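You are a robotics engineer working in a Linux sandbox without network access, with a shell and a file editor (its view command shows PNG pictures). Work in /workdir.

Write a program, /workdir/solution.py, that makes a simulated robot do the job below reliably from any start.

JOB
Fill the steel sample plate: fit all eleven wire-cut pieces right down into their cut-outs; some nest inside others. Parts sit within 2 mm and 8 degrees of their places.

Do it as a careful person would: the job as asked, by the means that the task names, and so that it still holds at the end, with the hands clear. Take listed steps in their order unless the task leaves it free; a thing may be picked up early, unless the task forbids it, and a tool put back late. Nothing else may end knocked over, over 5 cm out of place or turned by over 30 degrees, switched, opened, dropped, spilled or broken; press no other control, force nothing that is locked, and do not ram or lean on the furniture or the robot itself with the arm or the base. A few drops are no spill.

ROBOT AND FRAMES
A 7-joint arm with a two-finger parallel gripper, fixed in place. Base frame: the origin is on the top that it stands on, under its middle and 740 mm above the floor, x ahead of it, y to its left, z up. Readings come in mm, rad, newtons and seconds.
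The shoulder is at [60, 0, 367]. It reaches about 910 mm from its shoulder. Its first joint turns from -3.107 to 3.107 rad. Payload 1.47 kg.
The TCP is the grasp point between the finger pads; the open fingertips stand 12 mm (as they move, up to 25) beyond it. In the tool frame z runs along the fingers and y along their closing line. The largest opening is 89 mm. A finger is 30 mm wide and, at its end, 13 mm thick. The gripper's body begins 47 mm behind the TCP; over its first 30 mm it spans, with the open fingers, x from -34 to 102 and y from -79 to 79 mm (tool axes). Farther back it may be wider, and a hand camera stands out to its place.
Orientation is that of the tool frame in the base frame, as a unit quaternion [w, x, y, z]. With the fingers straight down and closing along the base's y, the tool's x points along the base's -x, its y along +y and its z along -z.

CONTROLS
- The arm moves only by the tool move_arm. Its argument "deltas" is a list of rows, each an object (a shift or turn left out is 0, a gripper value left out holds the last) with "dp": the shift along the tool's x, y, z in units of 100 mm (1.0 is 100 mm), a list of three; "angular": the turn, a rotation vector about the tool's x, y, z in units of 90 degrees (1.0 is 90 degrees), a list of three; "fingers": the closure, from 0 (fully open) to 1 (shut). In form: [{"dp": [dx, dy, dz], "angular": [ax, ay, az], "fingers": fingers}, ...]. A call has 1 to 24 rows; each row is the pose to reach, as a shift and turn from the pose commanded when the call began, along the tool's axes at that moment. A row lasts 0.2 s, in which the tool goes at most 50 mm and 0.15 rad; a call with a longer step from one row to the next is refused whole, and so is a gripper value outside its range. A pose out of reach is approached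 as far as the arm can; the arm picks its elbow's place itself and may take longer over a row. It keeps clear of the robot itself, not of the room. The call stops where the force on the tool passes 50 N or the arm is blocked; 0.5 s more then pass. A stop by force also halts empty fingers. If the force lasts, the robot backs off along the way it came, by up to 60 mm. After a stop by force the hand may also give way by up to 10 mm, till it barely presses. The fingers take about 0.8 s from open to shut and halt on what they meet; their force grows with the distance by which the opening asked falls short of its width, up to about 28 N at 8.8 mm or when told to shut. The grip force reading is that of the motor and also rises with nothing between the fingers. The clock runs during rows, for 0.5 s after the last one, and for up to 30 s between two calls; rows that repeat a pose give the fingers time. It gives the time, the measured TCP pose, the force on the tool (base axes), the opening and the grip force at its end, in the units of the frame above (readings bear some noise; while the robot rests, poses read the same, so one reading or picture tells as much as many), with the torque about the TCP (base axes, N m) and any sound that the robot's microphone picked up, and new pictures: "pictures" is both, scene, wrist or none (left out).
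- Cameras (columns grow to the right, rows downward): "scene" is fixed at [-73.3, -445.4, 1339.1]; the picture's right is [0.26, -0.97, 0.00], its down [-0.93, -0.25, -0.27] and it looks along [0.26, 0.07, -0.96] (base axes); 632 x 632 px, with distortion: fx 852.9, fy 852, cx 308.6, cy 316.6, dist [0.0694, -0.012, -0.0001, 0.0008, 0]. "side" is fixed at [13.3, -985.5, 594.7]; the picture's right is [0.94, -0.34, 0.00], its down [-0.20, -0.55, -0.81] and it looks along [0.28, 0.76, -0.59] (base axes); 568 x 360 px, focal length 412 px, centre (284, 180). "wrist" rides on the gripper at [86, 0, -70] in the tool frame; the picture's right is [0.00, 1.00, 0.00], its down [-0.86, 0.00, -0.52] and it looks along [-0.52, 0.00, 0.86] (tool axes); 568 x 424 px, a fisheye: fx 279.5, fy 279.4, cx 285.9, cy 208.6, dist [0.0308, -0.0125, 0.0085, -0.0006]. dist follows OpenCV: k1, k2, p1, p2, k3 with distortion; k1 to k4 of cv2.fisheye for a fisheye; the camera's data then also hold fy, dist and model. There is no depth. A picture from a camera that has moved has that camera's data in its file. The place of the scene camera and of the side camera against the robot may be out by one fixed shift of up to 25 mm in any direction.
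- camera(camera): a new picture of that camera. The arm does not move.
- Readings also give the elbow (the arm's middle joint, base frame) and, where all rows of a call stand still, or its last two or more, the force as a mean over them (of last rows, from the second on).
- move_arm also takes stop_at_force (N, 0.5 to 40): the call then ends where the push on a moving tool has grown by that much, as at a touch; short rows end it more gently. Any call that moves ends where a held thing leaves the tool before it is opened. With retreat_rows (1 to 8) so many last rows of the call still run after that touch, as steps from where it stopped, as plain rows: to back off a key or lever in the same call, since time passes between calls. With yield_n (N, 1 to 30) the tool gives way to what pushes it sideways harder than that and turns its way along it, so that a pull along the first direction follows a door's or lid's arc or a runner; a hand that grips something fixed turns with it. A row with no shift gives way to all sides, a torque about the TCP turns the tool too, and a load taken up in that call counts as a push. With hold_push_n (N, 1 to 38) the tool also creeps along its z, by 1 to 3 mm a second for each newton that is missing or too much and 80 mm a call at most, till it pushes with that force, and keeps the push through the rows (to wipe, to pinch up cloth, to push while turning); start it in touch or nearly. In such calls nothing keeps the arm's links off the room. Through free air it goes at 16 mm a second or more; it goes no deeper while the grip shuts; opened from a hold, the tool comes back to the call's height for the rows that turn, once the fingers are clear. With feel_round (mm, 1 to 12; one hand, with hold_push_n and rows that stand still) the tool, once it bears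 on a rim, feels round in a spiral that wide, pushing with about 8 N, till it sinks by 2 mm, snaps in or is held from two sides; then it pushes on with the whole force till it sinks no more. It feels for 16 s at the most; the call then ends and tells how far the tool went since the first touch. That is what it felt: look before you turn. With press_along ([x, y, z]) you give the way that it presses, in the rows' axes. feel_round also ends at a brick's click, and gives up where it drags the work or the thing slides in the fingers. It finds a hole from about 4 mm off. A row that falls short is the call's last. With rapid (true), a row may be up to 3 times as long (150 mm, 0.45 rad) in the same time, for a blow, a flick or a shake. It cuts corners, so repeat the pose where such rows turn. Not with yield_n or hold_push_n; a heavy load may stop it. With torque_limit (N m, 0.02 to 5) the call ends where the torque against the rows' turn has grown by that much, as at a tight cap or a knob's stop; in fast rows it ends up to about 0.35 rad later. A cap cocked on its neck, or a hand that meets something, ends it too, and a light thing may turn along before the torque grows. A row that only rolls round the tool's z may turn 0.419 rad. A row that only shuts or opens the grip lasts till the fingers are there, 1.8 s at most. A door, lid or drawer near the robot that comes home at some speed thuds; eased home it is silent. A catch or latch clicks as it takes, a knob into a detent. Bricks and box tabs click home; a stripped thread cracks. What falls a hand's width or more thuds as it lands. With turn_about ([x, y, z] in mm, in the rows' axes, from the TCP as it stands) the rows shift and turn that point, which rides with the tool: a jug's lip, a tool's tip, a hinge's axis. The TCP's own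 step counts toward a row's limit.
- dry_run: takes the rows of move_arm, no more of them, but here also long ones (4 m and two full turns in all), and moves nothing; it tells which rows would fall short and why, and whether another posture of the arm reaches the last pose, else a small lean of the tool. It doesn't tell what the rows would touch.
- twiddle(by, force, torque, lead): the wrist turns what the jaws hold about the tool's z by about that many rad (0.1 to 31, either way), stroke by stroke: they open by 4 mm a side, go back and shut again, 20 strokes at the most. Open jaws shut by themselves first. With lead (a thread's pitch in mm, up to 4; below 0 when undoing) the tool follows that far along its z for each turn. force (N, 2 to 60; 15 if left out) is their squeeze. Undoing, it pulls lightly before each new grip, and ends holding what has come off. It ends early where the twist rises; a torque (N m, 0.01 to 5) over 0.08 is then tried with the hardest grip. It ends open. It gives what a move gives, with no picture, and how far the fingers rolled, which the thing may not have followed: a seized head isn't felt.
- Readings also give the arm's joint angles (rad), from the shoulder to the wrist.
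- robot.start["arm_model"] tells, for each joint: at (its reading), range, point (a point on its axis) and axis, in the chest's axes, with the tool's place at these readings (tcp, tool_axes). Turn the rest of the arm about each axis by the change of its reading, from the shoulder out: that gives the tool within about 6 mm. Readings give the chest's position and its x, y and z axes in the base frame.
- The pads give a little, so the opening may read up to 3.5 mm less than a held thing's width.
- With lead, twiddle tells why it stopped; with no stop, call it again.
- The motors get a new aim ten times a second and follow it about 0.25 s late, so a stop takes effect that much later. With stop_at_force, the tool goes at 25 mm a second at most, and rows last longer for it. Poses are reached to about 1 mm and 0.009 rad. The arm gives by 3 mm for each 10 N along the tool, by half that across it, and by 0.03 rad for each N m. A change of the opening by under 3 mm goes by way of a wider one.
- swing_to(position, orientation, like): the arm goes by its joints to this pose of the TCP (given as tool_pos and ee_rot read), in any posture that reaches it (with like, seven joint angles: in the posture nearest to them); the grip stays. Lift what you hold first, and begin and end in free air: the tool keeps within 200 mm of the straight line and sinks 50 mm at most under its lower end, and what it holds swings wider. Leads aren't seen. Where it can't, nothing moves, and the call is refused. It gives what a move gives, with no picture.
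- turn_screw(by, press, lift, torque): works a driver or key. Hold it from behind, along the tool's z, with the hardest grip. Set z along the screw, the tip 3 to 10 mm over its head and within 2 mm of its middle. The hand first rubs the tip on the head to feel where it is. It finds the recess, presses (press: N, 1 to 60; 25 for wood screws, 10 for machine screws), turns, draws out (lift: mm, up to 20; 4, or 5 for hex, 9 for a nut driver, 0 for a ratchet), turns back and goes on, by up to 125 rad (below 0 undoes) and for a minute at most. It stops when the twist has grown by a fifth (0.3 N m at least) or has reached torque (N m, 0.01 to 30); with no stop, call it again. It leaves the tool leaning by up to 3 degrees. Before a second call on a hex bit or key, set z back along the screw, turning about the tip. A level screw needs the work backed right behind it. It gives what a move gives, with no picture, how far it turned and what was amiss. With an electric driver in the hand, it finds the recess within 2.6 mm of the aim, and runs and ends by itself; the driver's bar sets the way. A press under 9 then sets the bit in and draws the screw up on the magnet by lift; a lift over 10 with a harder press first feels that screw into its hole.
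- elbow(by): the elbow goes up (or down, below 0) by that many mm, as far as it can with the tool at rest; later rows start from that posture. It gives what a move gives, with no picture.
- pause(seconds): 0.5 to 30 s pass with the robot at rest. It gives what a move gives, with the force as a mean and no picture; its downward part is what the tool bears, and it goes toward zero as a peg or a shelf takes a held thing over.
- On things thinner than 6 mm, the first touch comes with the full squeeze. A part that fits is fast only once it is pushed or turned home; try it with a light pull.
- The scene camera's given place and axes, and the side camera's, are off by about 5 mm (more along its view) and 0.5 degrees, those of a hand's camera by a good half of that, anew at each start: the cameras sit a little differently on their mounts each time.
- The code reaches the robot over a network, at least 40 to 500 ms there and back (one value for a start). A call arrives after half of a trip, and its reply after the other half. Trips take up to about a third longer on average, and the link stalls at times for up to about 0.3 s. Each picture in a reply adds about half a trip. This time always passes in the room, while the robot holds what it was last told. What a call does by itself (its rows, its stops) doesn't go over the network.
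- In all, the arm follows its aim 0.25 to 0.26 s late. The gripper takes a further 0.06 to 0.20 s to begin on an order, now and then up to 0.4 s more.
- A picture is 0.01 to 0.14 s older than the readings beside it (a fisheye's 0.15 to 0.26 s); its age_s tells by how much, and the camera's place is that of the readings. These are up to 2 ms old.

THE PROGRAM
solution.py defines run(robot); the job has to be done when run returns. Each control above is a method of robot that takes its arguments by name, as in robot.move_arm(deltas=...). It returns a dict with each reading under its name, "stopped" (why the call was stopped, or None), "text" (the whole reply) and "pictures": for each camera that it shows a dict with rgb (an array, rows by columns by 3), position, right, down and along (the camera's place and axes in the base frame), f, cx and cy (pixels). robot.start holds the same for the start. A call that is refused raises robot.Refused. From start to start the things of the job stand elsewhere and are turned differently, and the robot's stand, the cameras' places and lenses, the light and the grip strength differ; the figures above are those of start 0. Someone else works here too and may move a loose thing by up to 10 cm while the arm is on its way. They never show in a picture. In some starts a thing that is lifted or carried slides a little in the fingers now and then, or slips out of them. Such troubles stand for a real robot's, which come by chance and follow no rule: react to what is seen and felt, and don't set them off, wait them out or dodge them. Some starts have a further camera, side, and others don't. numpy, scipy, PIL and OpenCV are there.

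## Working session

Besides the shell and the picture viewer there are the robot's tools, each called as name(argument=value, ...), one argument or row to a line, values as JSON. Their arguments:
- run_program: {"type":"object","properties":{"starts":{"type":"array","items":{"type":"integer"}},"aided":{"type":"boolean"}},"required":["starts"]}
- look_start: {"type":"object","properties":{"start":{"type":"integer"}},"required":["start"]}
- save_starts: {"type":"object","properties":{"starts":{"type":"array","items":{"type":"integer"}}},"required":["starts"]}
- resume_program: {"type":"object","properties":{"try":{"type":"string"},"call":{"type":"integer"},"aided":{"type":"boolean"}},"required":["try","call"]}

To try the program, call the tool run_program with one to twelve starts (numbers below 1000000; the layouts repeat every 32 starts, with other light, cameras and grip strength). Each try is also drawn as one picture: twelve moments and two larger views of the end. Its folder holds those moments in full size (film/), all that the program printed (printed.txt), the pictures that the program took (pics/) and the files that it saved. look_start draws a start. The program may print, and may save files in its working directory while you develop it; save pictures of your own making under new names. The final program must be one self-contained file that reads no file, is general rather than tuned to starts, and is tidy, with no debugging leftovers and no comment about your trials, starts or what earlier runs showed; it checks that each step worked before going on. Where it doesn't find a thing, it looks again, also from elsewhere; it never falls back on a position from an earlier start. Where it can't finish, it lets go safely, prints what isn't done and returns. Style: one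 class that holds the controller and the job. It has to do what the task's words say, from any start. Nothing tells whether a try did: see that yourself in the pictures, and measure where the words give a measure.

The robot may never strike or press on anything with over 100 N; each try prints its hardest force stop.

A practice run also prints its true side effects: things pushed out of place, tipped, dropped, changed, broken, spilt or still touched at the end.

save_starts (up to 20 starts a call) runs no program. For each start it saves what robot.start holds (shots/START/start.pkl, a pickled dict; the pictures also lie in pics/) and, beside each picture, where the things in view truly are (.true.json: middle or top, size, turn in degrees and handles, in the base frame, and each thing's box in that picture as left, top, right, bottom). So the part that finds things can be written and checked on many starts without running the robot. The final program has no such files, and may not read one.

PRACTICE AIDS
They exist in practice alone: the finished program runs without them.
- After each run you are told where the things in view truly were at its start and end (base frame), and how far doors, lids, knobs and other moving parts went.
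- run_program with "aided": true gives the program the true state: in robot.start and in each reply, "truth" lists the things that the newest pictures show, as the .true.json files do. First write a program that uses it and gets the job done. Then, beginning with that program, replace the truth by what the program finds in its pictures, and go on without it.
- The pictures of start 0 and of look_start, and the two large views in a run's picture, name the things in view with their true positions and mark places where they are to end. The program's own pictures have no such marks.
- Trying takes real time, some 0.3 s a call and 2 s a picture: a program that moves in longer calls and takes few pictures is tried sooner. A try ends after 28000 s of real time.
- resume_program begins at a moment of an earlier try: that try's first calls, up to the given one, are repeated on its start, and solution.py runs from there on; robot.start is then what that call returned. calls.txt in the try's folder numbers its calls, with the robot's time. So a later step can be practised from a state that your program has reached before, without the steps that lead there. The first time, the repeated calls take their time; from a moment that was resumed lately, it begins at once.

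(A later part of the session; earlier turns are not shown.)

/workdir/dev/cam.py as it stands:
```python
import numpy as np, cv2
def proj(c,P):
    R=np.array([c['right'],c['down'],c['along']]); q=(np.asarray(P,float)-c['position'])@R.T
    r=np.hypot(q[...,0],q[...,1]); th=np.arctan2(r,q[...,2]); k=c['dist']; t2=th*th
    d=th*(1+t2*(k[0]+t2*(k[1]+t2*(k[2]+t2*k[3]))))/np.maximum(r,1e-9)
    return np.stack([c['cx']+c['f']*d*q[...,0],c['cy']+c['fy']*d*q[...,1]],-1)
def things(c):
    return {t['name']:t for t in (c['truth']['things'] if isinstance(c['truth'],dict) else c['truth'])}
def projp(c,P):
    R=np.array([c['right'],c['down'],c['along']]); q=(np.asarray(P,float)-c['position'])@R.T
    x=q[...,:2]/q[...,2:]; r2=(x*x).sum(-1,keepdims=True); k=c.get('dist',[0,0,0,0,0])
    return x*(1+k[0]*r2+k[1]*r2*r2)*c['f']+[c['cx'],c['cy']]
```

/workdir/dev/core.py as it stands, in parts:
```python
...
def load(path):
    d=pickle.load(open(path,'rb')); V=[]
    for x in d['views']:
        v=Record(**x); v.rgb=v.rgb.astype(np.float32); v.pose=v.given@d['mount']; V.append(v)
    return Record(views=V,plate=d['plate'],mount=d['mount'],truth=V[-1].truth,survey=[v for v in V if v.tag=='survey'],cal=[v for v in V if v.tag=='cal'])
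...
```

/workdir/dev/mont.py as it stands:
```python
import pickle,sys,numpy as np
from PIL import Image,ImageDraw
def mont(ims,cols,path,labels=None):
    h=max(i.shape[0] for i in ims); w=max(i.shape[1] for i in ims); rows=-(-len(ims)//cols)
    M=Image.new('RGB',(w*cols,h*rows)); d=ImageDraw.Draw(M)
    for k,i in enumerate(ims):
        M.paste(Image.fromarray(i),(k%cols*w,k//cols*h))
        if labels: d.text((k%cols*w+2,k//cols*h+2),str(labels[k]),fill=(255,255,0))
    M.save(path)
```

```bash
cd /workdir; cat src/40_plan.py src/50_ctrl.py; cat dev/collect.py dev/core.py
```

```text
# ---------------------------------------------------------------- room for the hand

CLEAR_Z = 64.0              # above every piece
SWING_Z = 150.0
SURVEY_X = (-300, -150, 0, 150, 300)
STAND = (make_pose((2.5, 42, 85)), np.array([135, 170, 15]))    # the slab that carries the arm
GRIP_DEPTH = 8.5            # of the fingertips on a piece that goes straight into its cut-out
PAD_HALF = 15.0
APPROACH_PLAY, RELEASE_PLAY = 8.0, 4.0      # opening beyond a piece's width
PITCH_RANGE = np.radians((-32, 55))         # of the hand close over a surface


@lru_cache(maxsize=None)
def hand_cloud(opening):
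    return np.concatenate([box_points(low, high, 8 if k < 2 else 20)
                           for k, (low, high) in enumerate(hand_boxes(opening))])


def box_distance(points, pose, half):
    """Distance of points from a box; below zero inside it."""
    beyond = np.abs(apply(inverse(pose), points)) - half
    return np.linalg.norm(np.maximum(beyond, 0), axis=-1) + np.minimum(beyond.max(-1), 0)


def stand_gap(poses, opening):
    return min(box_distance(apply(pose, hand_cloud(round(opening))), *STAND).min() for pose in poses)


def bearing_of(point):
    return np.arctan2(point[1] - SHOULDER[1], point[0] - SHOULDER[0])


def reach_of(point):
    return np.linalg.norm(point[..., :2] - SHOULDER[:2], axis=-1)


def raised(pose):
    """The pose moved up and out to where a swing may begin or end."""
    outward = unit(pose[:2, 3] - SHOULDER[:2]) * max(0, 260 - reach_of(pose[:3, 3]))
    return shifted(pose, (*outward, max(0, SWING_Z - pose[2, 3])))


def viewing_pose(target, distance, yaw, slant):
    """Tool pose that shows the target in the free part of the hand camera's picture."""
    line = np.radians(21)
    pose = hand_down((0, 0, 0), yaw, line - slant)
    return shifted(pose, target - apply(pose, CAMERA_AT + distance * np.array([-np.sin(line), 0, np.cos(line)])))


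def route(start, end, step=40.0, berth=240.0):
    """Rows from start to end: straight, but bent round the arm's foot and never past the last joint's stops."""
    share = np.linspace(0, 1, 120)[:, None]
    line = start[:3, 3] + share * (end[:3, 3] - start[:3, 3])
    reach, length = reach_of(line), np.linalg.norm(line[-1] - line[0])
    least = np.minimum(berth, np.minimum(reach[0] + length * share[:, 0], reach[-1] + length * (1 - share[:, 0])))
    line[:, :2] = SHOULDER[:2] + unit(line[:, :2] - SHOULDER[:2]) * np.maximum(reach, least)[:, None]
    first, last = (np.r_[wrap(bearing_of(pose[:3, 3]) - yaw_of(pose)),
                         turn_of(inverse(hand_down(UP, yaw_of(pose))) @ pose)] for pose in (start, end))
    poses = [hand_down(point, bearing_of(point) - turns[0]) @ make_pose(turn=turns[1:])
             for point, turns in zip(line, first + share * (last - first))]
    rows = [start]
    for pose, following in zip(poses, poses[1:]):
        change = inverse(rows[-1]) @ following
        if np.linalg.norm(change[:3, 3]) > step or np.linalg.norm(turn_of(change)) > 0.14:
            rows.append(pose)
    return rows[1:] + [end]


def hand_gap(tool, opening, points):
    """Least distance of points from the hand, up to 10 mm."""
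    boxes = hand_boxes(opening)
    local = apply(inverse(tool), points)
    local = local[((local > boxes.min((0, 1)) - 10) & (local < boxes.max((0, 1)) + 10)).all(1)]
    beyond = np.abs(local[:, None] - boxes.mean(1)) - (boxes[:, 1] - boxes[:, 0]) / 2
    return (np.linalg.norm(np.maximum(beyond, 0), axis=2) + np.minimum(beyond.max(2), 0)).min(initial=10.0)


def lowest(poses, points):
    """Height of the lowest of the points, for one pose or a stack of them."""
    return (poses[..., 2, :3] @ points.T).min(-1) + poses[..., 2, 3]


def pinches(outline):
    """Headings at which flat pads hold an outline, each with the contacts (along the pads) on both sides."""
    ends = np.roll(outline, -1, 0)
    dense = np.concatenate([np.linspace(a, b, int(np.linalg.norm(b - a) / 2) + 2) for a, b in zip(outline, ends)])
    hull = outline[cv2.convexHull(np.float32(outline), returnPoints=False)[:, 0]]
    sides = np.roll(hull, -1, 0) - hull
    flats = np.arctan2(sides[:, 1], sides[:, 0])
    taken = []
    for heading in np.r_[flats, flats + np.pi, np.radians(np.arange(0, 360, 10))]:
        if any(abs(wrap(heading - other)) < 0.07 for other in taken):
            continue
        along, across = (dense @ hand_down(UP, heading)[:2, :2]).T
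        contacts = [along[across > across.max() - 0.1], along[across < across.min() + 0.1]]
        if lever(*((c.min(), c.max()) for c in contacts)) > -0.2 * np.ptp(across):
            taken.append(heading)
            yield heading, contacts, across.min(), across.max()


def lever(first, second):
    """Arm with which two opposed stretches of contact keep a piece from twisting."""
    return np.minimum(first[1] - second[0], second[1] - first[0])


@lru_cache(maxsize=None)
def grasps_of(name):
    """Tool poses in a piece's frame with the pads on its walls, and how well each holds."""
    outline, height = KIT[name][:2]
    pitch, side, depth = (a.ravel() for a in np.meshgrid(
        np.radians((0, 12, 22, 32, 45, 55, 65, 75, 90, -12, -22, -32, -45, -55, -65, -75, -90)),
        (0, -4, 4, -8, 8, -12, 12), np.arange(GRIP_DEPTH - 7.5, height / 2 + 12, 2.5), indexing="ij"))
    sin, cos = np.sin(pitch)[:, None, None], np.cos(pitch)[:, None, None]
    levels = np.linspace(-height / 2 + 1, height / 2 - 1, 12)
    pitched = np.array([make_pose(turn=(0, p, 0)) @ make_pose((s, 0, d - height / 2))
                        for p, s, d in zip(pitch, side, depth)])
    columns = []
    for heading, contacts, low, high in pinches(outline):
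        middle = (max(c.min() for c in contacts) + min(c.max() for c in contacts)) / 2
        bites, stretches = [], []
        for contact in contacts:
            along = contact[:, None] - middle
            inside = np.minimum(PAD_HALF - np.abs(along * cos + levels * sin - side[:, None, None]),
                                (depth - height / 2)[:, None, None] - along * sin + levels * cos).max(2)
            bites.append(inside.max(1))
            stretches.append((np.where(inside > 1.5, contact, 99).min(1), np.where(inside > 1.5, contact, -99).max(1)))
        bite, arm, width = np.minimum(*bites), lever(*stretches), high - low
        keep = (bite > 2.5) & (arm > -0.2 * width)
        frame = hand_down((0, 0, 0), heading) @ make_pose((middle, (low + high) / 2, 0))
        poses = frame @ pitched[keep] @ make_pose((0, 0, -finger_reach(width)))
        merit = 8 - 24 / (np.minimum(bite, 10) + 1) + 0.25 * np.minimum(arm, 10) - 0.04 * np.abs(side) - 0.05 * abs(middle)
        columns.append((poses, np.full(keep.sum(), width), pitch[keep], depth[keep], arm[keep], merit[keep]))
    poses, width, pitch, depth, arm, merit = (np.concatenate(column) for column in zip(*columns))
    return Record(poses=poses, width=width, pitch=pitch, depth=depth, arm=arm, merit=merit)


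# ---------------------------------------------------------------- the job


class PlateFiller:
    """Controller and job.  A step that doesn't work out raises RuntimeError with what was seen or felt."""

    def __init__(self, robot):
        self.robot = robot
        self.reading = robot.start
        self.arm = {key: np.array(value, float) for key, value in robot.start["arm_model"].items()}
        self.mount = np.eye(4)          # error of the hand camera's mount
        self.bias = np.zeros(3)         # tool place by the pictures less that by the readings
        self.aim = self.tool()          # the pose last commanded
        self.plate = self.board = None
        self.fixtures = [(make_pose((0, 0, TABLE_Z - 50)), (2000, 2000, 50)), STAND]

    # ------------------------------------------------------------ arm

    def tool(self):
        w, x, y, z = self.reading["ee_rot"]
        return make_pose(self.reading["tool_pos"] + self.bias, Rotation.from_quat([x, y, z, w]).as_matrix())

    def joints(self):
        return np.array(self.reading["joint angles"], float)

    def forward(self, joints):
        """Tool pose, and a point on each joint's axis with its direction."""
        turns = Rotation.from_rotvec(unit(self.arm["axis"]) * (joints - self.arm["at"])[:, None]).as_matrix()
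        turn, shift = np.eye(3), SHOULDER * UP
        points, axes = [], []
        for joint, point, axis in zip(turns, self.arm["point"], self.arm["axis"]):
            points.append(turn @ point + shift)
            axes.append(turn @ axis)
            shift = shift + turn @ (point - joint @ point)
            turn = turn @ joint
        pose = make_pose(turn @ self.arm["tcp"] + shift, turn @ self.arm["tool_axes"].T)
        return pose, np.array(points), np.array(axes)

    def solve(self, pose, near=None):
        """Joint angles for a tool pose with the elbow up, clear of their limits, or None."""
        if near is None:
            bearing = np.arctan2(*(pose[:2, 3] - 100 * pose[:2, 2] - SHOULDER[:2])[::-1])
            near = np.array([bearing, 0.4, 0, 2.3, 0, 0.5, wrap(bearing - yaw_of(pose))])
        low, high = self.arm["range"].T + np.array([[0.25] * 3 + [0.05] + [0.25] * 3]) * [[1], [-1]]
        joints = np.array(near, float)
        for k in range(40):
            joints = np.clip(joints, low, high)
            now, points, axes = self.forward(joints)
            error = np.r_[pose[:3, 3] - now[:3, 3], 300 * turn_of(pose @ inverse(now))]
            if k > 8 and np.linalg.norm(error) < 0.5:
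                return joints if abs(joints[2]) < 0.8 and joints[1] > -0.7 else None
            jacobian = np.r_[np.cross(axes, now[:3, 3] - points).T, 300 * axes.T]
            rest = np.array([0, 0, 30, 0, 6, 0, 0]) * (1 if k < 8 else 0.05)
            step = np.linalg.solve(jacobian.T @ jacobian + np.diag(rest ** 2 + 4),
                                   jacobian.T @ error - rest ** 2 * joints)
            joints = joints + step * min(1, 0.4 / np.abs(step).max())
        return None

    def send(self, poses, opening=None, **options):
        """One call of move_arm through poses; returns whether it ran to its end."""
        rows = []
        for pose in poses:
            step = inverse(self.aim) @ pose
            rows.append({"dp": (step[:3, 3] / 100).tolist(), "angular": (turn_of(step) / (np.pi / 2)).tolist()})
            if opening is not None:
                rows[-1]["fingers"] = float(np.clip(1 - opening / FULL_OPENING, 0, 1))
        self.reading = self.robot.move_arm(deltas=rows, **options)
        miss = inverse(poses[-1]) @ self.tool()
        arrived = (not self.reading["stopped"] and np.linalg.norm(miss[:3, 3]) < 6
                   and np.linalg.norm(turn_of(miss)) < 0.04)
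        self.aim = poses[-1] if arrived else self.tool()
        return arrived

    def follow(self, poses, opening=None, **options):
        return all(self.send(poses[k:k + 24], opening, **options) for k in range(0, len(poses), 24))

    def move(self, pose, step=35.0, settle=0, opening=None, **options):
        """Straight move in rows of step mm, then settle rows at rest."""
        start = self.aim
        if np.allclose(pose, start) and not settle:
            return True
        shift, turn = pose[:3, 3] - start[:3, 3], turn_of(inverse(start) @ pose)
        count = int(max(np.linalg.norm(shift) / step, np.linalg.norm(turn) / 0.13)) + 1
        poses = [shifted(start, shift * k / count) @ make_pose(turn=turn * k / count) for k in range(1, count + 1)]
        poses += [pose] * settle
        return self.follow(poses, opening, **options)

    def set_opening(self, opening):
        self.send([self.aim], opening)

    def swing(self, pose, joints):
        x, y, z, w = Rotation.from_matrix(pose[:3, :3]).as_quat().tolist()
        self.reading = self.robot.swing_to(position=(pose[:3, 3] - self.bias).tolist(),
                                           orientation=[w, x, y, z], like=joints.tolist())
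        self.aim = self.tool() if self.reading["stopped"] else pose
        return not self.reading["stopped"]

    def look(self):
        """A picture from the hand camera at rest."""
        self.reading = self.robot.pause(seconds=0.5)
        picture = self.robot.camera(camera="wrist")["pictures"]["wrist"]
        view = make_view(picture, self.mount, self.reading["width"])
        change = 0.5 * (view.hand[:3, 3] - self.tool()[:3, 3])
        self.bias = self.bias + change
        self.aim = shifted(self.aim, change)
        return view

    def travel(self, pose):
        """Bring the empty hand from one pose above the pieces to another."""
        joints = self.solve(pose)
        if joints is None:
            raise RuntimeError("no posture reaches the pose")
        path = route(self.aim, pose)
        if np.abs(joints - self.joints()).max() > 0.6 or stand_gap(path, self.reading["width"]) < 15:
            self.move(raised(self.aim))
            high = raised(pose)
            joints = self.solve(high, joints)
            if joints is None or not self.swing(high, joints):
                raise RuntimeError("the arm didn't swing to its place")
            path = route(self.aim, pose)
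        if not self.follow(path):
            raise RuntimeError(f"the arm fell short ({self.reading['stopped']})")

    def look_at(self, target, distance, turn=0.0, slant=0.0):
        """A view of a point from about that distance, slant from the vertical and turn from outboard."""
        for change in np.radians((0, 10, -10, 20, -20, 30, 40, 50)):
            for extra in (0, 30, 60, 100):
                pose = viewing_pose(target, distance + extra, bearing_of(target) + turn, slant + change)
                cloud = apply(pose, hand_cloud(FULL_OPENING))
                if (cloud[:, 2].min() > CLEAR_Z and box_distance(cloud, *STAND).min() > 25
                        and self.solve(pose) is not None and self.solve(raised(pose)) is not None):
                    self.travel(pose)
                    return self.look()
        return None

    # ------------------------------------------------------------ the plate

    def sight_plate(self):
        """Rough pose of the plate from the fixed camera, with the arm moved aside where it hides it."""
        best, score = find_plate(make_view(self.reading["pictures"]["scene"]))
        bearing = bearing_of(self.aim[:3, 3])
        for aside in sorted((-0.9, 0.0, 0.9), key=lambda b: abs(abs(b - bearing) - 1.0)):
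            if score > 0.6:
                break
            self.travel(hand_down(SHOULDER + (330 * np.cos(aside), 330 * np.sin(aside), -100), aside))
            seen = find_plate(make_view(self.robot.camera(camera="scene")["pictures"]["scene"]))
            best, score = max((best, score), seen, find_plate(self.look()), key=lambda found: found[1])
        return best

    def calibrate(self):
        """Fit the plate's pose and the hand camera's mount together, from views all round the plate."""
        view = self.look_at(self.sight_plate()[:3, 3], 230)
        plate, score = find_plate(view)
        if score < 0.5:
            raise RuntimeError("the plate wasn't found")
        views = [view]
        for turn, slant, along in ((-1.6, 0.3, 35), (-0.5, 0.6, -35), (0.7, 0.3, -35), (2.0, 0.45, 35)):
            views.append(self.look_at(apply(plate, (along, 0, 6)), 150, turn, slant))
        views = [view for view in views if view]
        fit = fit_pose(PLATE, plate, views, (12, 8, 5, 3, 2, 2), FLAT, mount=np.eye(4))
        if fit.quality < 0.45:
            raise RuntimeError("the plate's edges don't fit the pictures")
        self.plate, self.mount = fit.pose, fit.mount
        return views

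    def survey(self):
        """Views that cover the board and the table round it."""
        middle = self.plate @ make_pose((*BOARD_ON_PLATE, 0))
        spots = [apply(middle, (x, y, 0)) for y, xs in ((-115, SURVEY_X), (115, SURVEY_X[::-1])) for x in xs]
        views = [self.look_at(spot, 220) for spot in spots]
        return [view for view in views if view]


import pickle,time
np.set_printoptions(precision=2,suppress=True,linewidth=200)
def pack(v,tag,truth):
    d=dict(vars(v)); d['rgb']=d['rgb'].astype(np.uint8); d['maps']={}; d['tag']=tag; d['truth']=truth; return d
def run(robot):
    t0=time.time(); log=[]; truth={}
    cam=robot.camera
    class R:
        def __getattr__(s,n): return getattr(robot,n)
        def camera(s,**k):
            r=cam(**k); t=r['truth']; truth.update({x['name']:x for x in (t['things'] if isinstance(t,dict) else t)}); return r
    c=PlateFiller(R()); tag=['cal']; look=c.look
    def look2():
        v=look(); log.append((v,tag[0],dict(truth))); return v
    c.look=look2
    try:
        c.calibrate(); print(c.plate[:3,3],np.degrees(yaw_of(c.plate)),c.mount[:3,3],turn_of(c.mount)*1e3,c.bias)
        tag[0]='survey'; c.survey()
        names=[n for n in KIT if n in truth and (truth[n]['tilt']>45 or reach_of(np.array(truth[n]['centre']))<190)]
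        names+=[n for n in KIT if n in truth and 2<truth[n]['tilt']<45][-1:]
        for n in names:
            tag[0]=n
            for turn,slant in ((0,0.05),(-0.7,0.6),(0.7,0.6)): c.look_at(np.array(truth[n]['centre']),140,turn,slant)
    finally:
        pickle.dump(dict(views=[pack(*l) for l in log],plate=c.plate,mount=c.mount),open('log.pkl','wb'))
import glob
for _f in sorted(glob.glob('/workdir/src/*.py')): exec(compile(open(_f).read(),_f,'exec'))
import pickle,sys,time,json
sys.path.insert(0,'/workdir/dev')
from mont import mont
from cam import things
np.set_printoptions(precision=2,suppress=True,linewidth=200)
def draw(view,prism,pose,size=None,zoom=3,pad=12):
    pts=project(view,apply(pose,prism.corners)); c=(pts.min(0)+pts.max(0))/2; s=size or int(np.ptp(pts,axis=0).max()+2*pad)
    z=zoom if size else zoom*100/s
    M=np.array([[z,0,-z*(c[0]-s/2)],[0,z,-z*(c[1]-s/2)]]); n=int(round(s*z))
    im=cv2.warpAffine(view.rgb*(0.6+0.4*view.valid[...,None]),M,(n,n),flags=cv2.INTER_CUBIC); im=(255*(np.clip(im,0,255)/255)**.7).astype(np.uint8)
    seen=visible_edges(prism,apply(inverse(pose),view.pose[:3,3]))
    for u in project(view,apply(pose,(prism.first+prism.second)[seen]/2)):
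        q=M@np.r_[u,1]; cv2.circle(im,(int(round(q[0])),int(round(q[1]))),1,(0,255,0),-1)
    return im
def bbox_mid(name): o=KIT[name][0]; return np.r_[(o.min(0)+o.max(0))/2,0]
def true_pose(t):
    P=make_pose(t['centre'],(0,0,np.radians(t['yaw']))); return P@make_pose(-bbox_mid(t['name']))
def load(path):
    d=pickle.load(open(path,'rb')); V=[]
    for x in d['views']:
        v=Record(**x); v.rgb=v.rgb.astype(np.float32); v.pose=v.given@d['mount']; V.append(v)
    return Record(views=V,plate=d['plate'],mount=d['mount'],truth=V[-1].truth,survey=[v for v in V if v.tag=='survey'],cal=[v for v in V if v.tag=='cal'])
LOGS=sorted(glob.glob('/workdir/runs/00[89]_*/log.pkl'),key=lambda p:int(p.split('start')[1].split('/')[0]))
def gam(im,g=.7): return (255*(np.clip(im,0,255)/255)**g).astype(np.uint8)
```

View /workdir/start0/pics/000_scene.png

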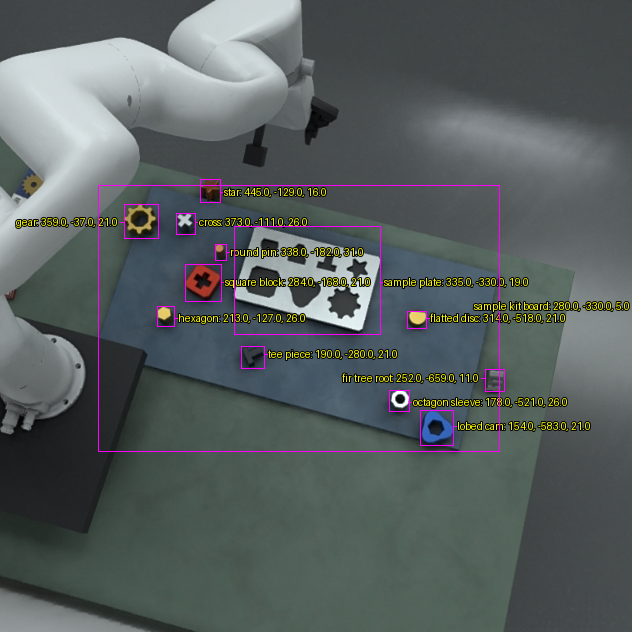

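```bash
cd /workdir; cat dev/exp1.py; cat dev/t5.py dev/t6.py dev/layouts.py; ls runs; python3 dev/layouts.py | head -50
```

```text
import pickle
BIG=1e6; FLAT=(0,0,BIG,1e12,1e12,0)
np.set_printoptions(precision=2,suppress=True,linewidth=200)
def run(robot):
    PlateFiller.setup_job=lambda s:None
    c=PlateFiller(robot); T={t['name']:t for t in robot.start['truth']['things']} if isinstance(robot.start['truth'],dict) else {t['name']:t for t in robot.start['truth']}
    log=[]
    def go(p,hi=150):
        up=c.aim.copy(); up[2,3]=max(up[2,3],hi); c.move(up)
        t=p.copy(); t[2,3]=max(t[2,3],hi); assert c.swing(t,c.solve(t)); c.move(p)
    plate=make_prism([mirrored([(102.5,-65),(107.5,-60),(107.5,60),(102.5,65)])]+cut_outs('plate'),12,4)
    P=make_pose((335,-330,22),(0,0,np.pi/2)); V=[]
    for xy,yaw,z in (((400,-330),-3.1,150),((335,-400),1.5,110),((300,-280),-1.0,110),((300,-400),0.2,110)):
        go(hand_down((*xy,z),yaw)); V.append(c.look())
    r=fit_pose(plate,P,V,(12,8,5,3,2,2),FLAT,mount=np.eye(4)); P=r.pose; c.mount=r.mount; print(P[:3,3],yaw_of(P),r.mount[:3,3],turn_of(r.mount)*1e3,r.quality)
    print(robot.dry_run(deltas=[{'dp':[0,0,.3]},{'dp':[0,9,.3]}]))
    for name,ang,cen,w,depth in (('square block',0,(0,0),46,9),('flatted disc',0,(0,3),22,9),('gear',22.5,(0,0),50.7,14)):
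        o,h,fold,_,_,at=KIT[name]; pr=make_prism([o]+cut_outs(name),h,2.5); t=T[name]
        X=make_pose(t['centre'],(0,0,np.radians(t['yaw'])))@make_pose(-np.r_[(o.min(0)+o.max(0))/2,0])
        G0=hand_down((*cen,h/2-depth+finger_reach(w)),np.radians(ang))
        opts=[make_pose(turn=(0,0,2*np.pi*k/fold))@G0@make_pose(turn=(0,0,np.pi*j)) for k in range(fold) for j in (0,1)]
        want={'square block':0.0,'flatted disc':-1.4,'gear':0}[name]
        G=min(opts,key=lambda g:abs(wrap(yaw_of(X@g)-want)))
        c.set_opening(w+20)
        g=X@G; v=[]
        go(shifted(g@make_pose((-60,0,0)),(0,0,55))); v.append(c.look())
        c.move(shifted(g,(0,0,40))); v.append(c.look())
        r=fit_pose(pr,X,v,(8,5,3,2,2),FLAT); X=r.pose; print(name,X[:3,3],r.quality)
        c.move(X@G,step=10,stop_at_force=6); c.set_opening(0); c.send([c.aim]*2); print('grip',c.reading['width'],c.reading['grasp_force'],c.reading['wrist_force'])
        H=inverse(c.tool())@X
        c.move(shifted(c.aim,(0,0,40)))
        def inhand(tag,H):
            v=c.look(); log.append((name,tag,v,H))
            r=fit_pose(pr,v.hand@H,[v],(6,4,3,2,2),FLAT); f=fit_pose(pr,r.pose,[v],(4,3,2,2))
            a=inverse(v.hand)@r.pose; b=inverse(v.hand)@f.pose
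            print('   hand',tag,'flat',a[:3,3]-H[:3,3],np.degrees(turn_of(a@inverse(H))),'%.2f'%r.quality,'free',b[:3,3]-H[:3,3],np.degrees(turn_of(b@inverse(H))),'%.2f'%f.quality,c.reading['mean force'] if 'mean force' in c.reading else '')
            return a
        H=inhand('lift',H)
        S=P@make_pose((*at,6+h/2))
        S=min((S@make_pose(turn=(0,0,2*np.pi*k/fold)) for k in range(fold)),key=lambda s:abs(wrap(yaw_of(s@inverse(H))-(-1.5 if fold>1 else 0))))
        go(shifted(S@inverse(H),(0,0,4)),175); H=inhand('above',H)
        for dx,dy,da in ((0,0,0),(.8,0,0),(0,.8,0),(1.4,0,0),(0,-1.4,0),(0,0,2),(0,0,-4),(-2,0,0),(0,2.5,0),(0,0,0)):
            tgt=S@make_pose((dx,dy,0),(0,0,np.radians(da)))@inverse(H)
            c.move(shifted(tgt,(0,0,3)),step=10); e=c.tool()[:3,3]-shifted(tgt,(0,0,3))[:3,3]
            ok=c.move(shifted(c.aim,(0,0,-3-min(12.5,20.5-depth))),step=1.5,stop_at_force=15)
            print('  try',dx,dy,da,'start err',e,'ok',ok,'end',c.tool()[:3,3]-tgt[:3,3],'F',c.reading['wrist_force'],c.reading['wrist_torque'],c.reading['width'])
            if not ok and c.tool()[2,3]-tgt[2,3]>-3:
                c.reading=robot.move_arm(deltas=[{}]*3,hold_push_n=12,feel_round=3); c.aim=c.tool()
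                print('     feel end',c.tool()[:3,3]-tgt[:3,3],'F',c.reading['wrist_force'],c.reading['t'],c.reading['text'].split('\n')[-1])
            last=(dx,dy,da)==(0,0,0) and len([1 for l in log if l[0]==name])>3
            if not last: c.move(shifted(c.aim,(0,0,tgt[2,3]+4-c.tool()[2,3])),step=5); H=inhand('after',H)
        c.set_opening(w+8); c.move(shifted(c.aim,(0,0,50))); v=c.look(); log.append((name,'done',v,H))
    pickle.dump([(a,b,{k:(x.astype(np.uint8) if k=='rgb' else x) for k,x in vars(v).items()},H) for a,b,v,H in log],open('log.pkl','wb'))
from core import *
ims=[];lab=[]
def ident(n,spot,V,upright,count):
    vs=best_views(V,spot,4)
    G=guess_poses(n,spot,vs[:3],(0,10),upright,count)
    R=[fit_pose(prism_of(n),g,vs,(5,3,2),FLAT if upright else (0,)*6) for g in G]
    k=int(np.argmax([r.support for r in R])); R[k].k=k; R[k].vs=vs
    return R[k]
for f in LOGS[int(sys.argv[1])::2]:
    D=load(f); B=D.plate@make_pose((0,55,0)); V=D.cal[:1]+D.survey
    pts=apply(B,with_z(ground_grid((-380,-230),(380,230),3),0))[...,:2]
    hid=[apply(D.plate,np.r_[PLATE.corners,PLATE.corners-(0,0,6)]*(1.02,1.03,1)),apply(STAND[0],box_points(-np.array(STAND[1]),np.array(STAND[1]),60))]
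    print(f.split('/')[-2])
    for n in KIT:
        sp=find_spots(n,V,pts,10,hid if KIT[n][3] in('steel','black') else ())[:5]
        T=true_pose(D.truth[n]); tl=D.truth[n]['tilt']
        d=np.linalg.norm(sp[:,:2]-T[:2,3],axis=1); k=d.argmin(); t=time.time()
        R=[ident(n,s,V,True,2) for s in sp]; t1=time.time()-t
        s='  %-5s t%2d up: %.2f/%3.0f e%4.1f | '%(n.split()[-1][:5],tl,R[k].quality,R[k].support,pose_gap(n,R[k].pose,T) if tl==0 else -1)+' '.join('%.2f/%.0f'%(r.quality,r.support) for i,r in enumerate(R) if i!=k and r.quality>0.42)
        if tl>0:
            t=time.time(); r=ident(n,sp[k],V,False,6); c=apply(r.pose,bbox_mid(n))-D.truth[n]['centre']
            s+='  || gen %.2f/%.0f k%d'%(r.quality,r.support,r.k)+str(c)+' tilt %.0f %.1fs'%(np.degrees(tilt_of(r.pose)),time.time()-t)
            ims.append(draw(r.vs[0],prism_of(n),r.pose,zoom=2)); lab.append(f.split('/')[-2][9:]+n[-4:]+'%.2f'%r.quality)
        if tl>0 or R[k].quality<0.7 or pose_gap(n,R[k].pose,T)>1.5 or any(r.quality>0.55 for i,r in enumerate(R) if i!=k): print(s)
mont(ims,8,f'pics/a{sys.argv[1]}.png',lab)
from core import *
seat={}
for n,(o,h,f,m,host,at) in KIT.items():
    base=np.eye(4) if host=='plate' else seat[host]; seat[n]=make_pose((base[0,3]+at[0],base[1,3]+at[1],18+h/2))
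for n in KIT:
    t=time.time(); g=grasps_of(n); t=time.time()-t
    d=np.flatnonzero((g.pitch==0)&(g.depth==GRIP_DEPTH)); 
    def anc(m): 
        while m!='plate':
            if m==n: return True
            m=KIT[m][4]
        return False
    pts=np.concatenate([apply(seat[m],np.r_[prism_of(m).first,prism_of(m).second]) for m in KIT if not anc(m)])
    rows={}
    for k in d:
        key=round(np.degrees(yaw_of(g.poses[k]))%180)
        if key not in rows or g.merit[k]>rows[key][0]: rows[key]=(g.merit[k],g.width[k],g.arm[k],hand_gap(seat[n]@g.poses[k],g.width[k]+4,pts))
    print(n,len(g.merit),'%.2fs'%t,' '.join('%d:w%.1f a%.0f g%.1f m%.1f|'%(k,w,a,gp,m) for k,(m,w,a,gp) in sorted(rows.items()) if a>2.5))
import json,glob,numpy as np
for s in range(32):
    T={}
    for s2 in (s,s+32):
      for f in glob.glob(f'/workdir/shots/{s2}/pics/*.true.json'):
        t=json.load(open(f)); t=t['things'] if isinstance(t,dict) else t
        for x in t: T[x['name']]=x
    p=T.get('sample plate')
    if p is None:
        b=T.get('sample kit board'); 
        if b is None: print(s,'none',list(T)); continue
        a=np.radians(b['yaw']); p={'yaw':b['yaw'],'centre':np.array(b['centre'])-55*np.array([-np.sin(a),np.cos(a),0])}
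    out=[]
    for n,x in T.items():
        if n in('sample plate','sample kit board') or 'centre' not in x or 'case' in n: continue
        c=np.array(x['centre']); a=np.radians(p['yaw']); d=c[:2]-p['centre'][:2]; l=np.array([np.cos(a)*d[0]+np.sin(a)*d[1],-np.sin(a)*d[0]+np.cos(a)*d[1]-55])
        r=np.hypot(c[0]-60,c[1])
        if x.get('tilt',0)>2 or r<200 or x['foot_top_z'][0]!=10: 
            out.append(f"{n.split()[-1]}:t{x['tilt']:.0f} z{c[2]:.0f} ({l[0]:.0f},{l[1]:.0f}) r{r:.0f}")
    print(s,np.round(p['centre'][:2]),p['yaw'],len(T),'; '.join(out))
002_start1
004_start0
005_start0
006_start0
007_start0
008_start15
008_start20
008_start6
008_start7
009_start10
009_start11
009_start13
009_start16
009_start21
009_start22
009_start24
009_start27
009_start28
009_start31
009_start32
009_start4
0 [ 335. -330.] 90.0 13 star:t23 z16 (201,-165) r406; root:t90 z11 (-329,28) r686; hexagon:t0 z26 (203,67) r199
1 [335. 270.] 90.0 13 gear:t0 z11 (328,28) r628; cam:t19 z20 (-305,6) r217; star:t24 z16 (141,-163) r562; root:t0 z21 (-212,107) r127
2 [335.  70.] 90.0 15 cam:t15 z17 (-319,-47) r365; block:t18 z18 (-310,125) r258; star:t0 z21 (18,58) r184; disc:t27 z16 (-290,-163) r442; hexagon:t0 z16 (334,-60) r492
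3 [330. 335.] 180.0 13 gear:t21 z19 (307,-91) r373; cam:t16 z17 (-159,-166) r619; star:t26 z16 (143,-163) r461; root:t28 z19 (-261,-156) r687
4 [335.  70.] 90.0 14 gear:t0 z11 (330,-36) r475; cam:t16 z16 (-269,171) r205; block:t0 z11 (-336,-82) r402; star:t28 z16 (125,-161) r428; piece:t0 z21 (54,72) r193; root:t0 z21 (-191,62) r199; sleeve:t90 z14 (-165,-177) r408
5 [ 335. -330.] 90.0 13 gear:t18 z18 (310,-23) r244; block:t0 z11 (-248,180) r579; star:t27 z17 (101,-160) r444; root:t0 z11 (-330,86) r673; disc:t0 z11 (-318,-49) r702
6 [470.   4.] 135.0 14 cam:t15 z16 (-158,170) r451; disc:t0 z11 (-313,-12) r650; hexagon:t90 z11 (320,-171) r410; pin:t0 z21 (175,-163) r416
7 [335. 270.] 90.0 15 gear:t0 z11 (329,43) r625; star:t26 z18 (202,-159) r605; root:t0 z11 (-331,1) r227; sleeve:t0 z26 (-269,116) r104; pin:t0 z21 (63,-158) r504
8 [335. 170.] 90.0 15 gear:t13 z17 (319,34) r523; block:t16 z18 (-309,-153) r398; star:t0 z11 (57,-174) r455; root:t28 z14 (-315,-60) r315; disc:t0 z11 (-314,49) r224; pin:t0 z21 (146,-182) r511
9 none ['gear', 'lobed cam', 'square block', 'star', 'tee piece', 'fir tree root', 'flatted disc', 'octagon sleeve', 'hexagon', 'cross', 'round pin', 'blue parts case', 'red parts case']
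10 [ 335. -130.] 90.0 13 gear:t13 z17 (319,49) r255; block:t0 z11 (-206,188) r338; piece:t0 z21 (96,55) r168; root:t90 z11 (-331,-42) r530; hexagon:t0 z16 (200,-171) r397; pin:t0 z21 (164,-179) r400
11 [330. 335.] -180.0 12 cam:t15 z15 (-324,-84) r697; pin:t90 z7 (77,-167) r487
12 [335.  70.] 90.0 13 gear:t17 z18 (313,56) r417; cam:t16 z17 (-315,148) r255; block:t14 z17 (-317,36) r308; piece:t0 z21 (40,54) r199
13 [470.   4.] 135.0 13 gear:t0 z21 (235,85) r161; star:t0 z11 (326,-71) r311; disc:t90 z11 (-285,-175) r705; sleeve:t0 z16 (-252,165) r544
14 [470.   4.] 135.0 14 block:t16 z17 (-21,-166) r508; star:t0 z21 (237,55) r190; root:t24 z16 (-221,162) r514; disc:t0 z11 (-330,-83) r695; pin:t0 z21 (81,-163) r451
15 [335. 270.] 90.0 13 cam:t0 z21 (-299,88) r135; disc:t90 z12 (-188,-178) r406; cross:t90 z13 (338,-108) r691
16 [330. 335.] 180.0 13 cam:t16 z15 (-326,-0) r658; disc:t90 z11 (-324,131) r612; pin:t0 z21 (325,-93) r377
17 [ 335. -130.] 90.0 13 cam:t15 z16 (-107,-170) r456; block:t0 z11 (-168,183) r300; piece:t0 z21 (47,48) r191; cross:t0 z16 (321,-25) r311
18 [335. 270.] 90.0 13 gear:t0 z11 (333,19) r636; block:t21 z18 (-301,-154) r375; star:t23 z17 (81,-163) r520; root:t0 z21 (-172,76) r174; sleeve:t0 z16 (-324,10) r217; pin:t0 z21 (200,-175) r614
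19 [330. 335.] -180.0 14 gear:t0 z11 (332,-23) r309; cam:t0 z11 (-331,-45) r683; block:t0 z11 (-263,178) r543; root:t0 z11 (-329,62) r637
20 [330. 335.] -180.0 14 gear:t16 z18 (227,-163) r445; block:t0 z11 (-340,-61) r699; star:t0 z11 (-107,-174) r590; root:t90 z11 (-326,158) r608; disc:t0 z11 (-231,169) r513; sleeve:t0 z16 (-328,26) r650; hexagon:t90 z11 (323,-122) r405; cross:t24 z20 (-28,-167) r537
21 none ['gear', 'lobed cam', 'square block', 'star', 'tee piece', 'fir tree root', 'flatted disc', 'octagon sleeve', 'hexagon', 'cross', 'round pin', 'blue parts case', 'red parts case', 'brown mailer left inner wall', 'brown mailer left wall top']
22 [364. 110.] 135.0 13 cam:t15 z17 (-272,168) r415; block:t0 z11 (-332,38) r510; root:t0 z11 (-322,-66) r550; hexagon:t90 z11 (125,-170) r408; cross:t90 z14 (333,43) r276
23 [ 335. -330.] 90.0 13 cam:t20 z19 (-209,-158) r658; block:t0 z11 (-236,187) r567; sleeve:t0 z16 (-339,66) r686
24 [470.   4.] 135.0 13 star:t0 z11 (91,-170) r453; disc:t90 z11 (-193,173) r484; cross:t0 z16 (-35,-172) r522; pin:t0 z21 (332,14) r228
25 [470.   4.] 135.0 13 gear:t0 z21 (285,42) r196; cam:t0 z11 (-187,190) r476; star:t27 z18 (298,-159) r397; root:t0 z11 (-323,8) r652
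26 [470.   4.] 135.0 14 gear:t12 z16 (326,14) r228; cam:t0 z11 (-338,-55) r690; star:t24 z16 (149,-163) r424; root:t25 z18 (-279,159) r572; disc:t0 z11 (-327,142) r622
27 [ 335. -330.] 90.0 13 cam:t17 z16 (-81,-171) r567; disc:t0 z11 (-331,74) r677; cross:t90 z14 (48,-177) r487
28 [335. -30.] 90.0 13 cam:t0 z11 (-335,11) r421; star:t0 z11 (103,-169) r396; disc:t90 z11 (-273,-174) r497; cross:t0 z16 (330,-99) r438; pin:t0 z21 (324,-47) r397
29 [470.   4.] 135.0 13 block:t13 z17 (-320,146) r614; root:t0 z11 (-202,188) r491; hexagon:t0 z16 (156,-165) r424
30 [335.  70.] 90.0 13 block:t0 z11 (-333,106) r287; star:t20 z15 (256,-169) r508; disc:t0 z11 (-337,-68) r393; sleeve:t0 z16 (61,-172) r413; cross:t0 z16 (130,-171) r439
31 [ 335. -330.] 90.0 14 cam:t22 z17 (-312,-12) r683; star:t27 z17 (39,-161) r479; root:t0 z11 (-218,189) r549; disc:t90 z11 (-45,-170) r541; hexagon:t90 z11 (106,-177) r456; cross:t0 z16 (326,-54) r274
```

```bash
cd /workdir; cp -r src /workdir/dev/src_v0; python3 - <<'E'
import json,glob,numpy as np
# distance of distractors from board
for s in range(32):
    T={}
    for f in glob.glob(f'/workdir/shots/{s}/pics/*.true.json')+glob.glob(f'/workdir/shots/{s+32}/pics/*.true.json'):
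        t=json.load(open(f)); t=t['things'] if isinstance(t,dict) else t
        for x in t: T[x['name']]=x
    b=T.get('sample kit board')
    if b is None: continue
    a=np.radians(b['yaw']); out=[]
    for n,x in T.items():
        if any(k in n for k in('gear','cam','block','star','tee p','fir','disc','sleeve','hexa','cross','pin','sample')): continue
        if 'centre' not in x: continue
        d=np.array(x['centre'][:2])-b['centre'][:2]; l=np.array([np.cos(a)*d[0]+np.sin(a)*d[1],-np.sin(a)*d[0]+np.cos(a)*d[1]])
        out.append(f"{n[:12]} {np.round(l)} {x.get('size')}")
    print(s,out)
E
cat runs/007_start0/calls.txt | head -30; ls runs/009_start4/pics | head -5; cat runs/009_start4/pics/003*.json | head -c 1500; df -h /workdir | tail -1
```

```text
0 []
1 []
2 ['blue parts c [490. -80.] [88.0, 50.0, 17.0]', 'red parts ca [485.  60.] [88.0, 50.0, 17.0]']
3 []
4 ['blue parts c [490. -80.] [88.0, 50.0, 17.0]']
5 []
6 ['blue parts c [490. -80.] [88.0, 50.0, 17.0]']
7 ['red parts ca [485.  60.] [88.0, 50.0, 17.0]', 'blue parts c [490. -80.] [88.0, 50.0, 17.0]']
8 ['red parts ca [485.  60.] [88.0, 50.0, 17.0]', 'blue parts c [490. -80.] [88.0, 50.0, 17.0]']
10 []
11 []
12 []
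13 []
14 ['blue parts c [490. -80.] [88.0, 50.0, 17.0]']
15 []
16 []
17 []
18 []
19 ['blue parts c [490. -80.] [88.0, 50.0, 17.0]']
20 ['blue parts c [490. -80.] [88.0, 50.0, 17.0]']
23 []
24 []
25 []
26 ['blue parts c [490. -80.] [88.0, 50.0, 17.0]']
27 []
28 []
29 []
30 []
31 ['blue parts c [490. -80.] [88.0, 50.0, 17.0]']
1 1.0 s move_arm
2 2.4 s swing_to
3 3.4 s move_arm
4 4.7 s pause
5 4.9 s camera
6 6.0 s move_arm
7 12.3 s swing_to
8 13.5 s move_arm
9 14.8 s pause
10 15.1 s camera
11 16.5 s move_arm
12 20.3 s swing_to
13 21.5 s move_arm
14 22.7 s pause
15 23.0 s camera
16 24.2 s move_arm
17 26.7 s swing_to
18 27.9 s move_arm
19 29.2 s pause
20 29.4 s camera
21 30.9 s dry_run
22 32.2 s move_arm
23 33.3 s move_arm
24 35.5 s swing_to
25 36.6 s move_arm
26 37.9 s pause
27 38.1 s camera
28 39.3 s move_arm
29 40.6 s pause
30 40.8 s camera
000_scene.json
000_scene.png
000_side.json
000_side.png
000_wrist.json
/dev/vda        252G  2.2G   79G   3% /cat: 'runs/009_start4/pics/003*.json': No such file or directory
```

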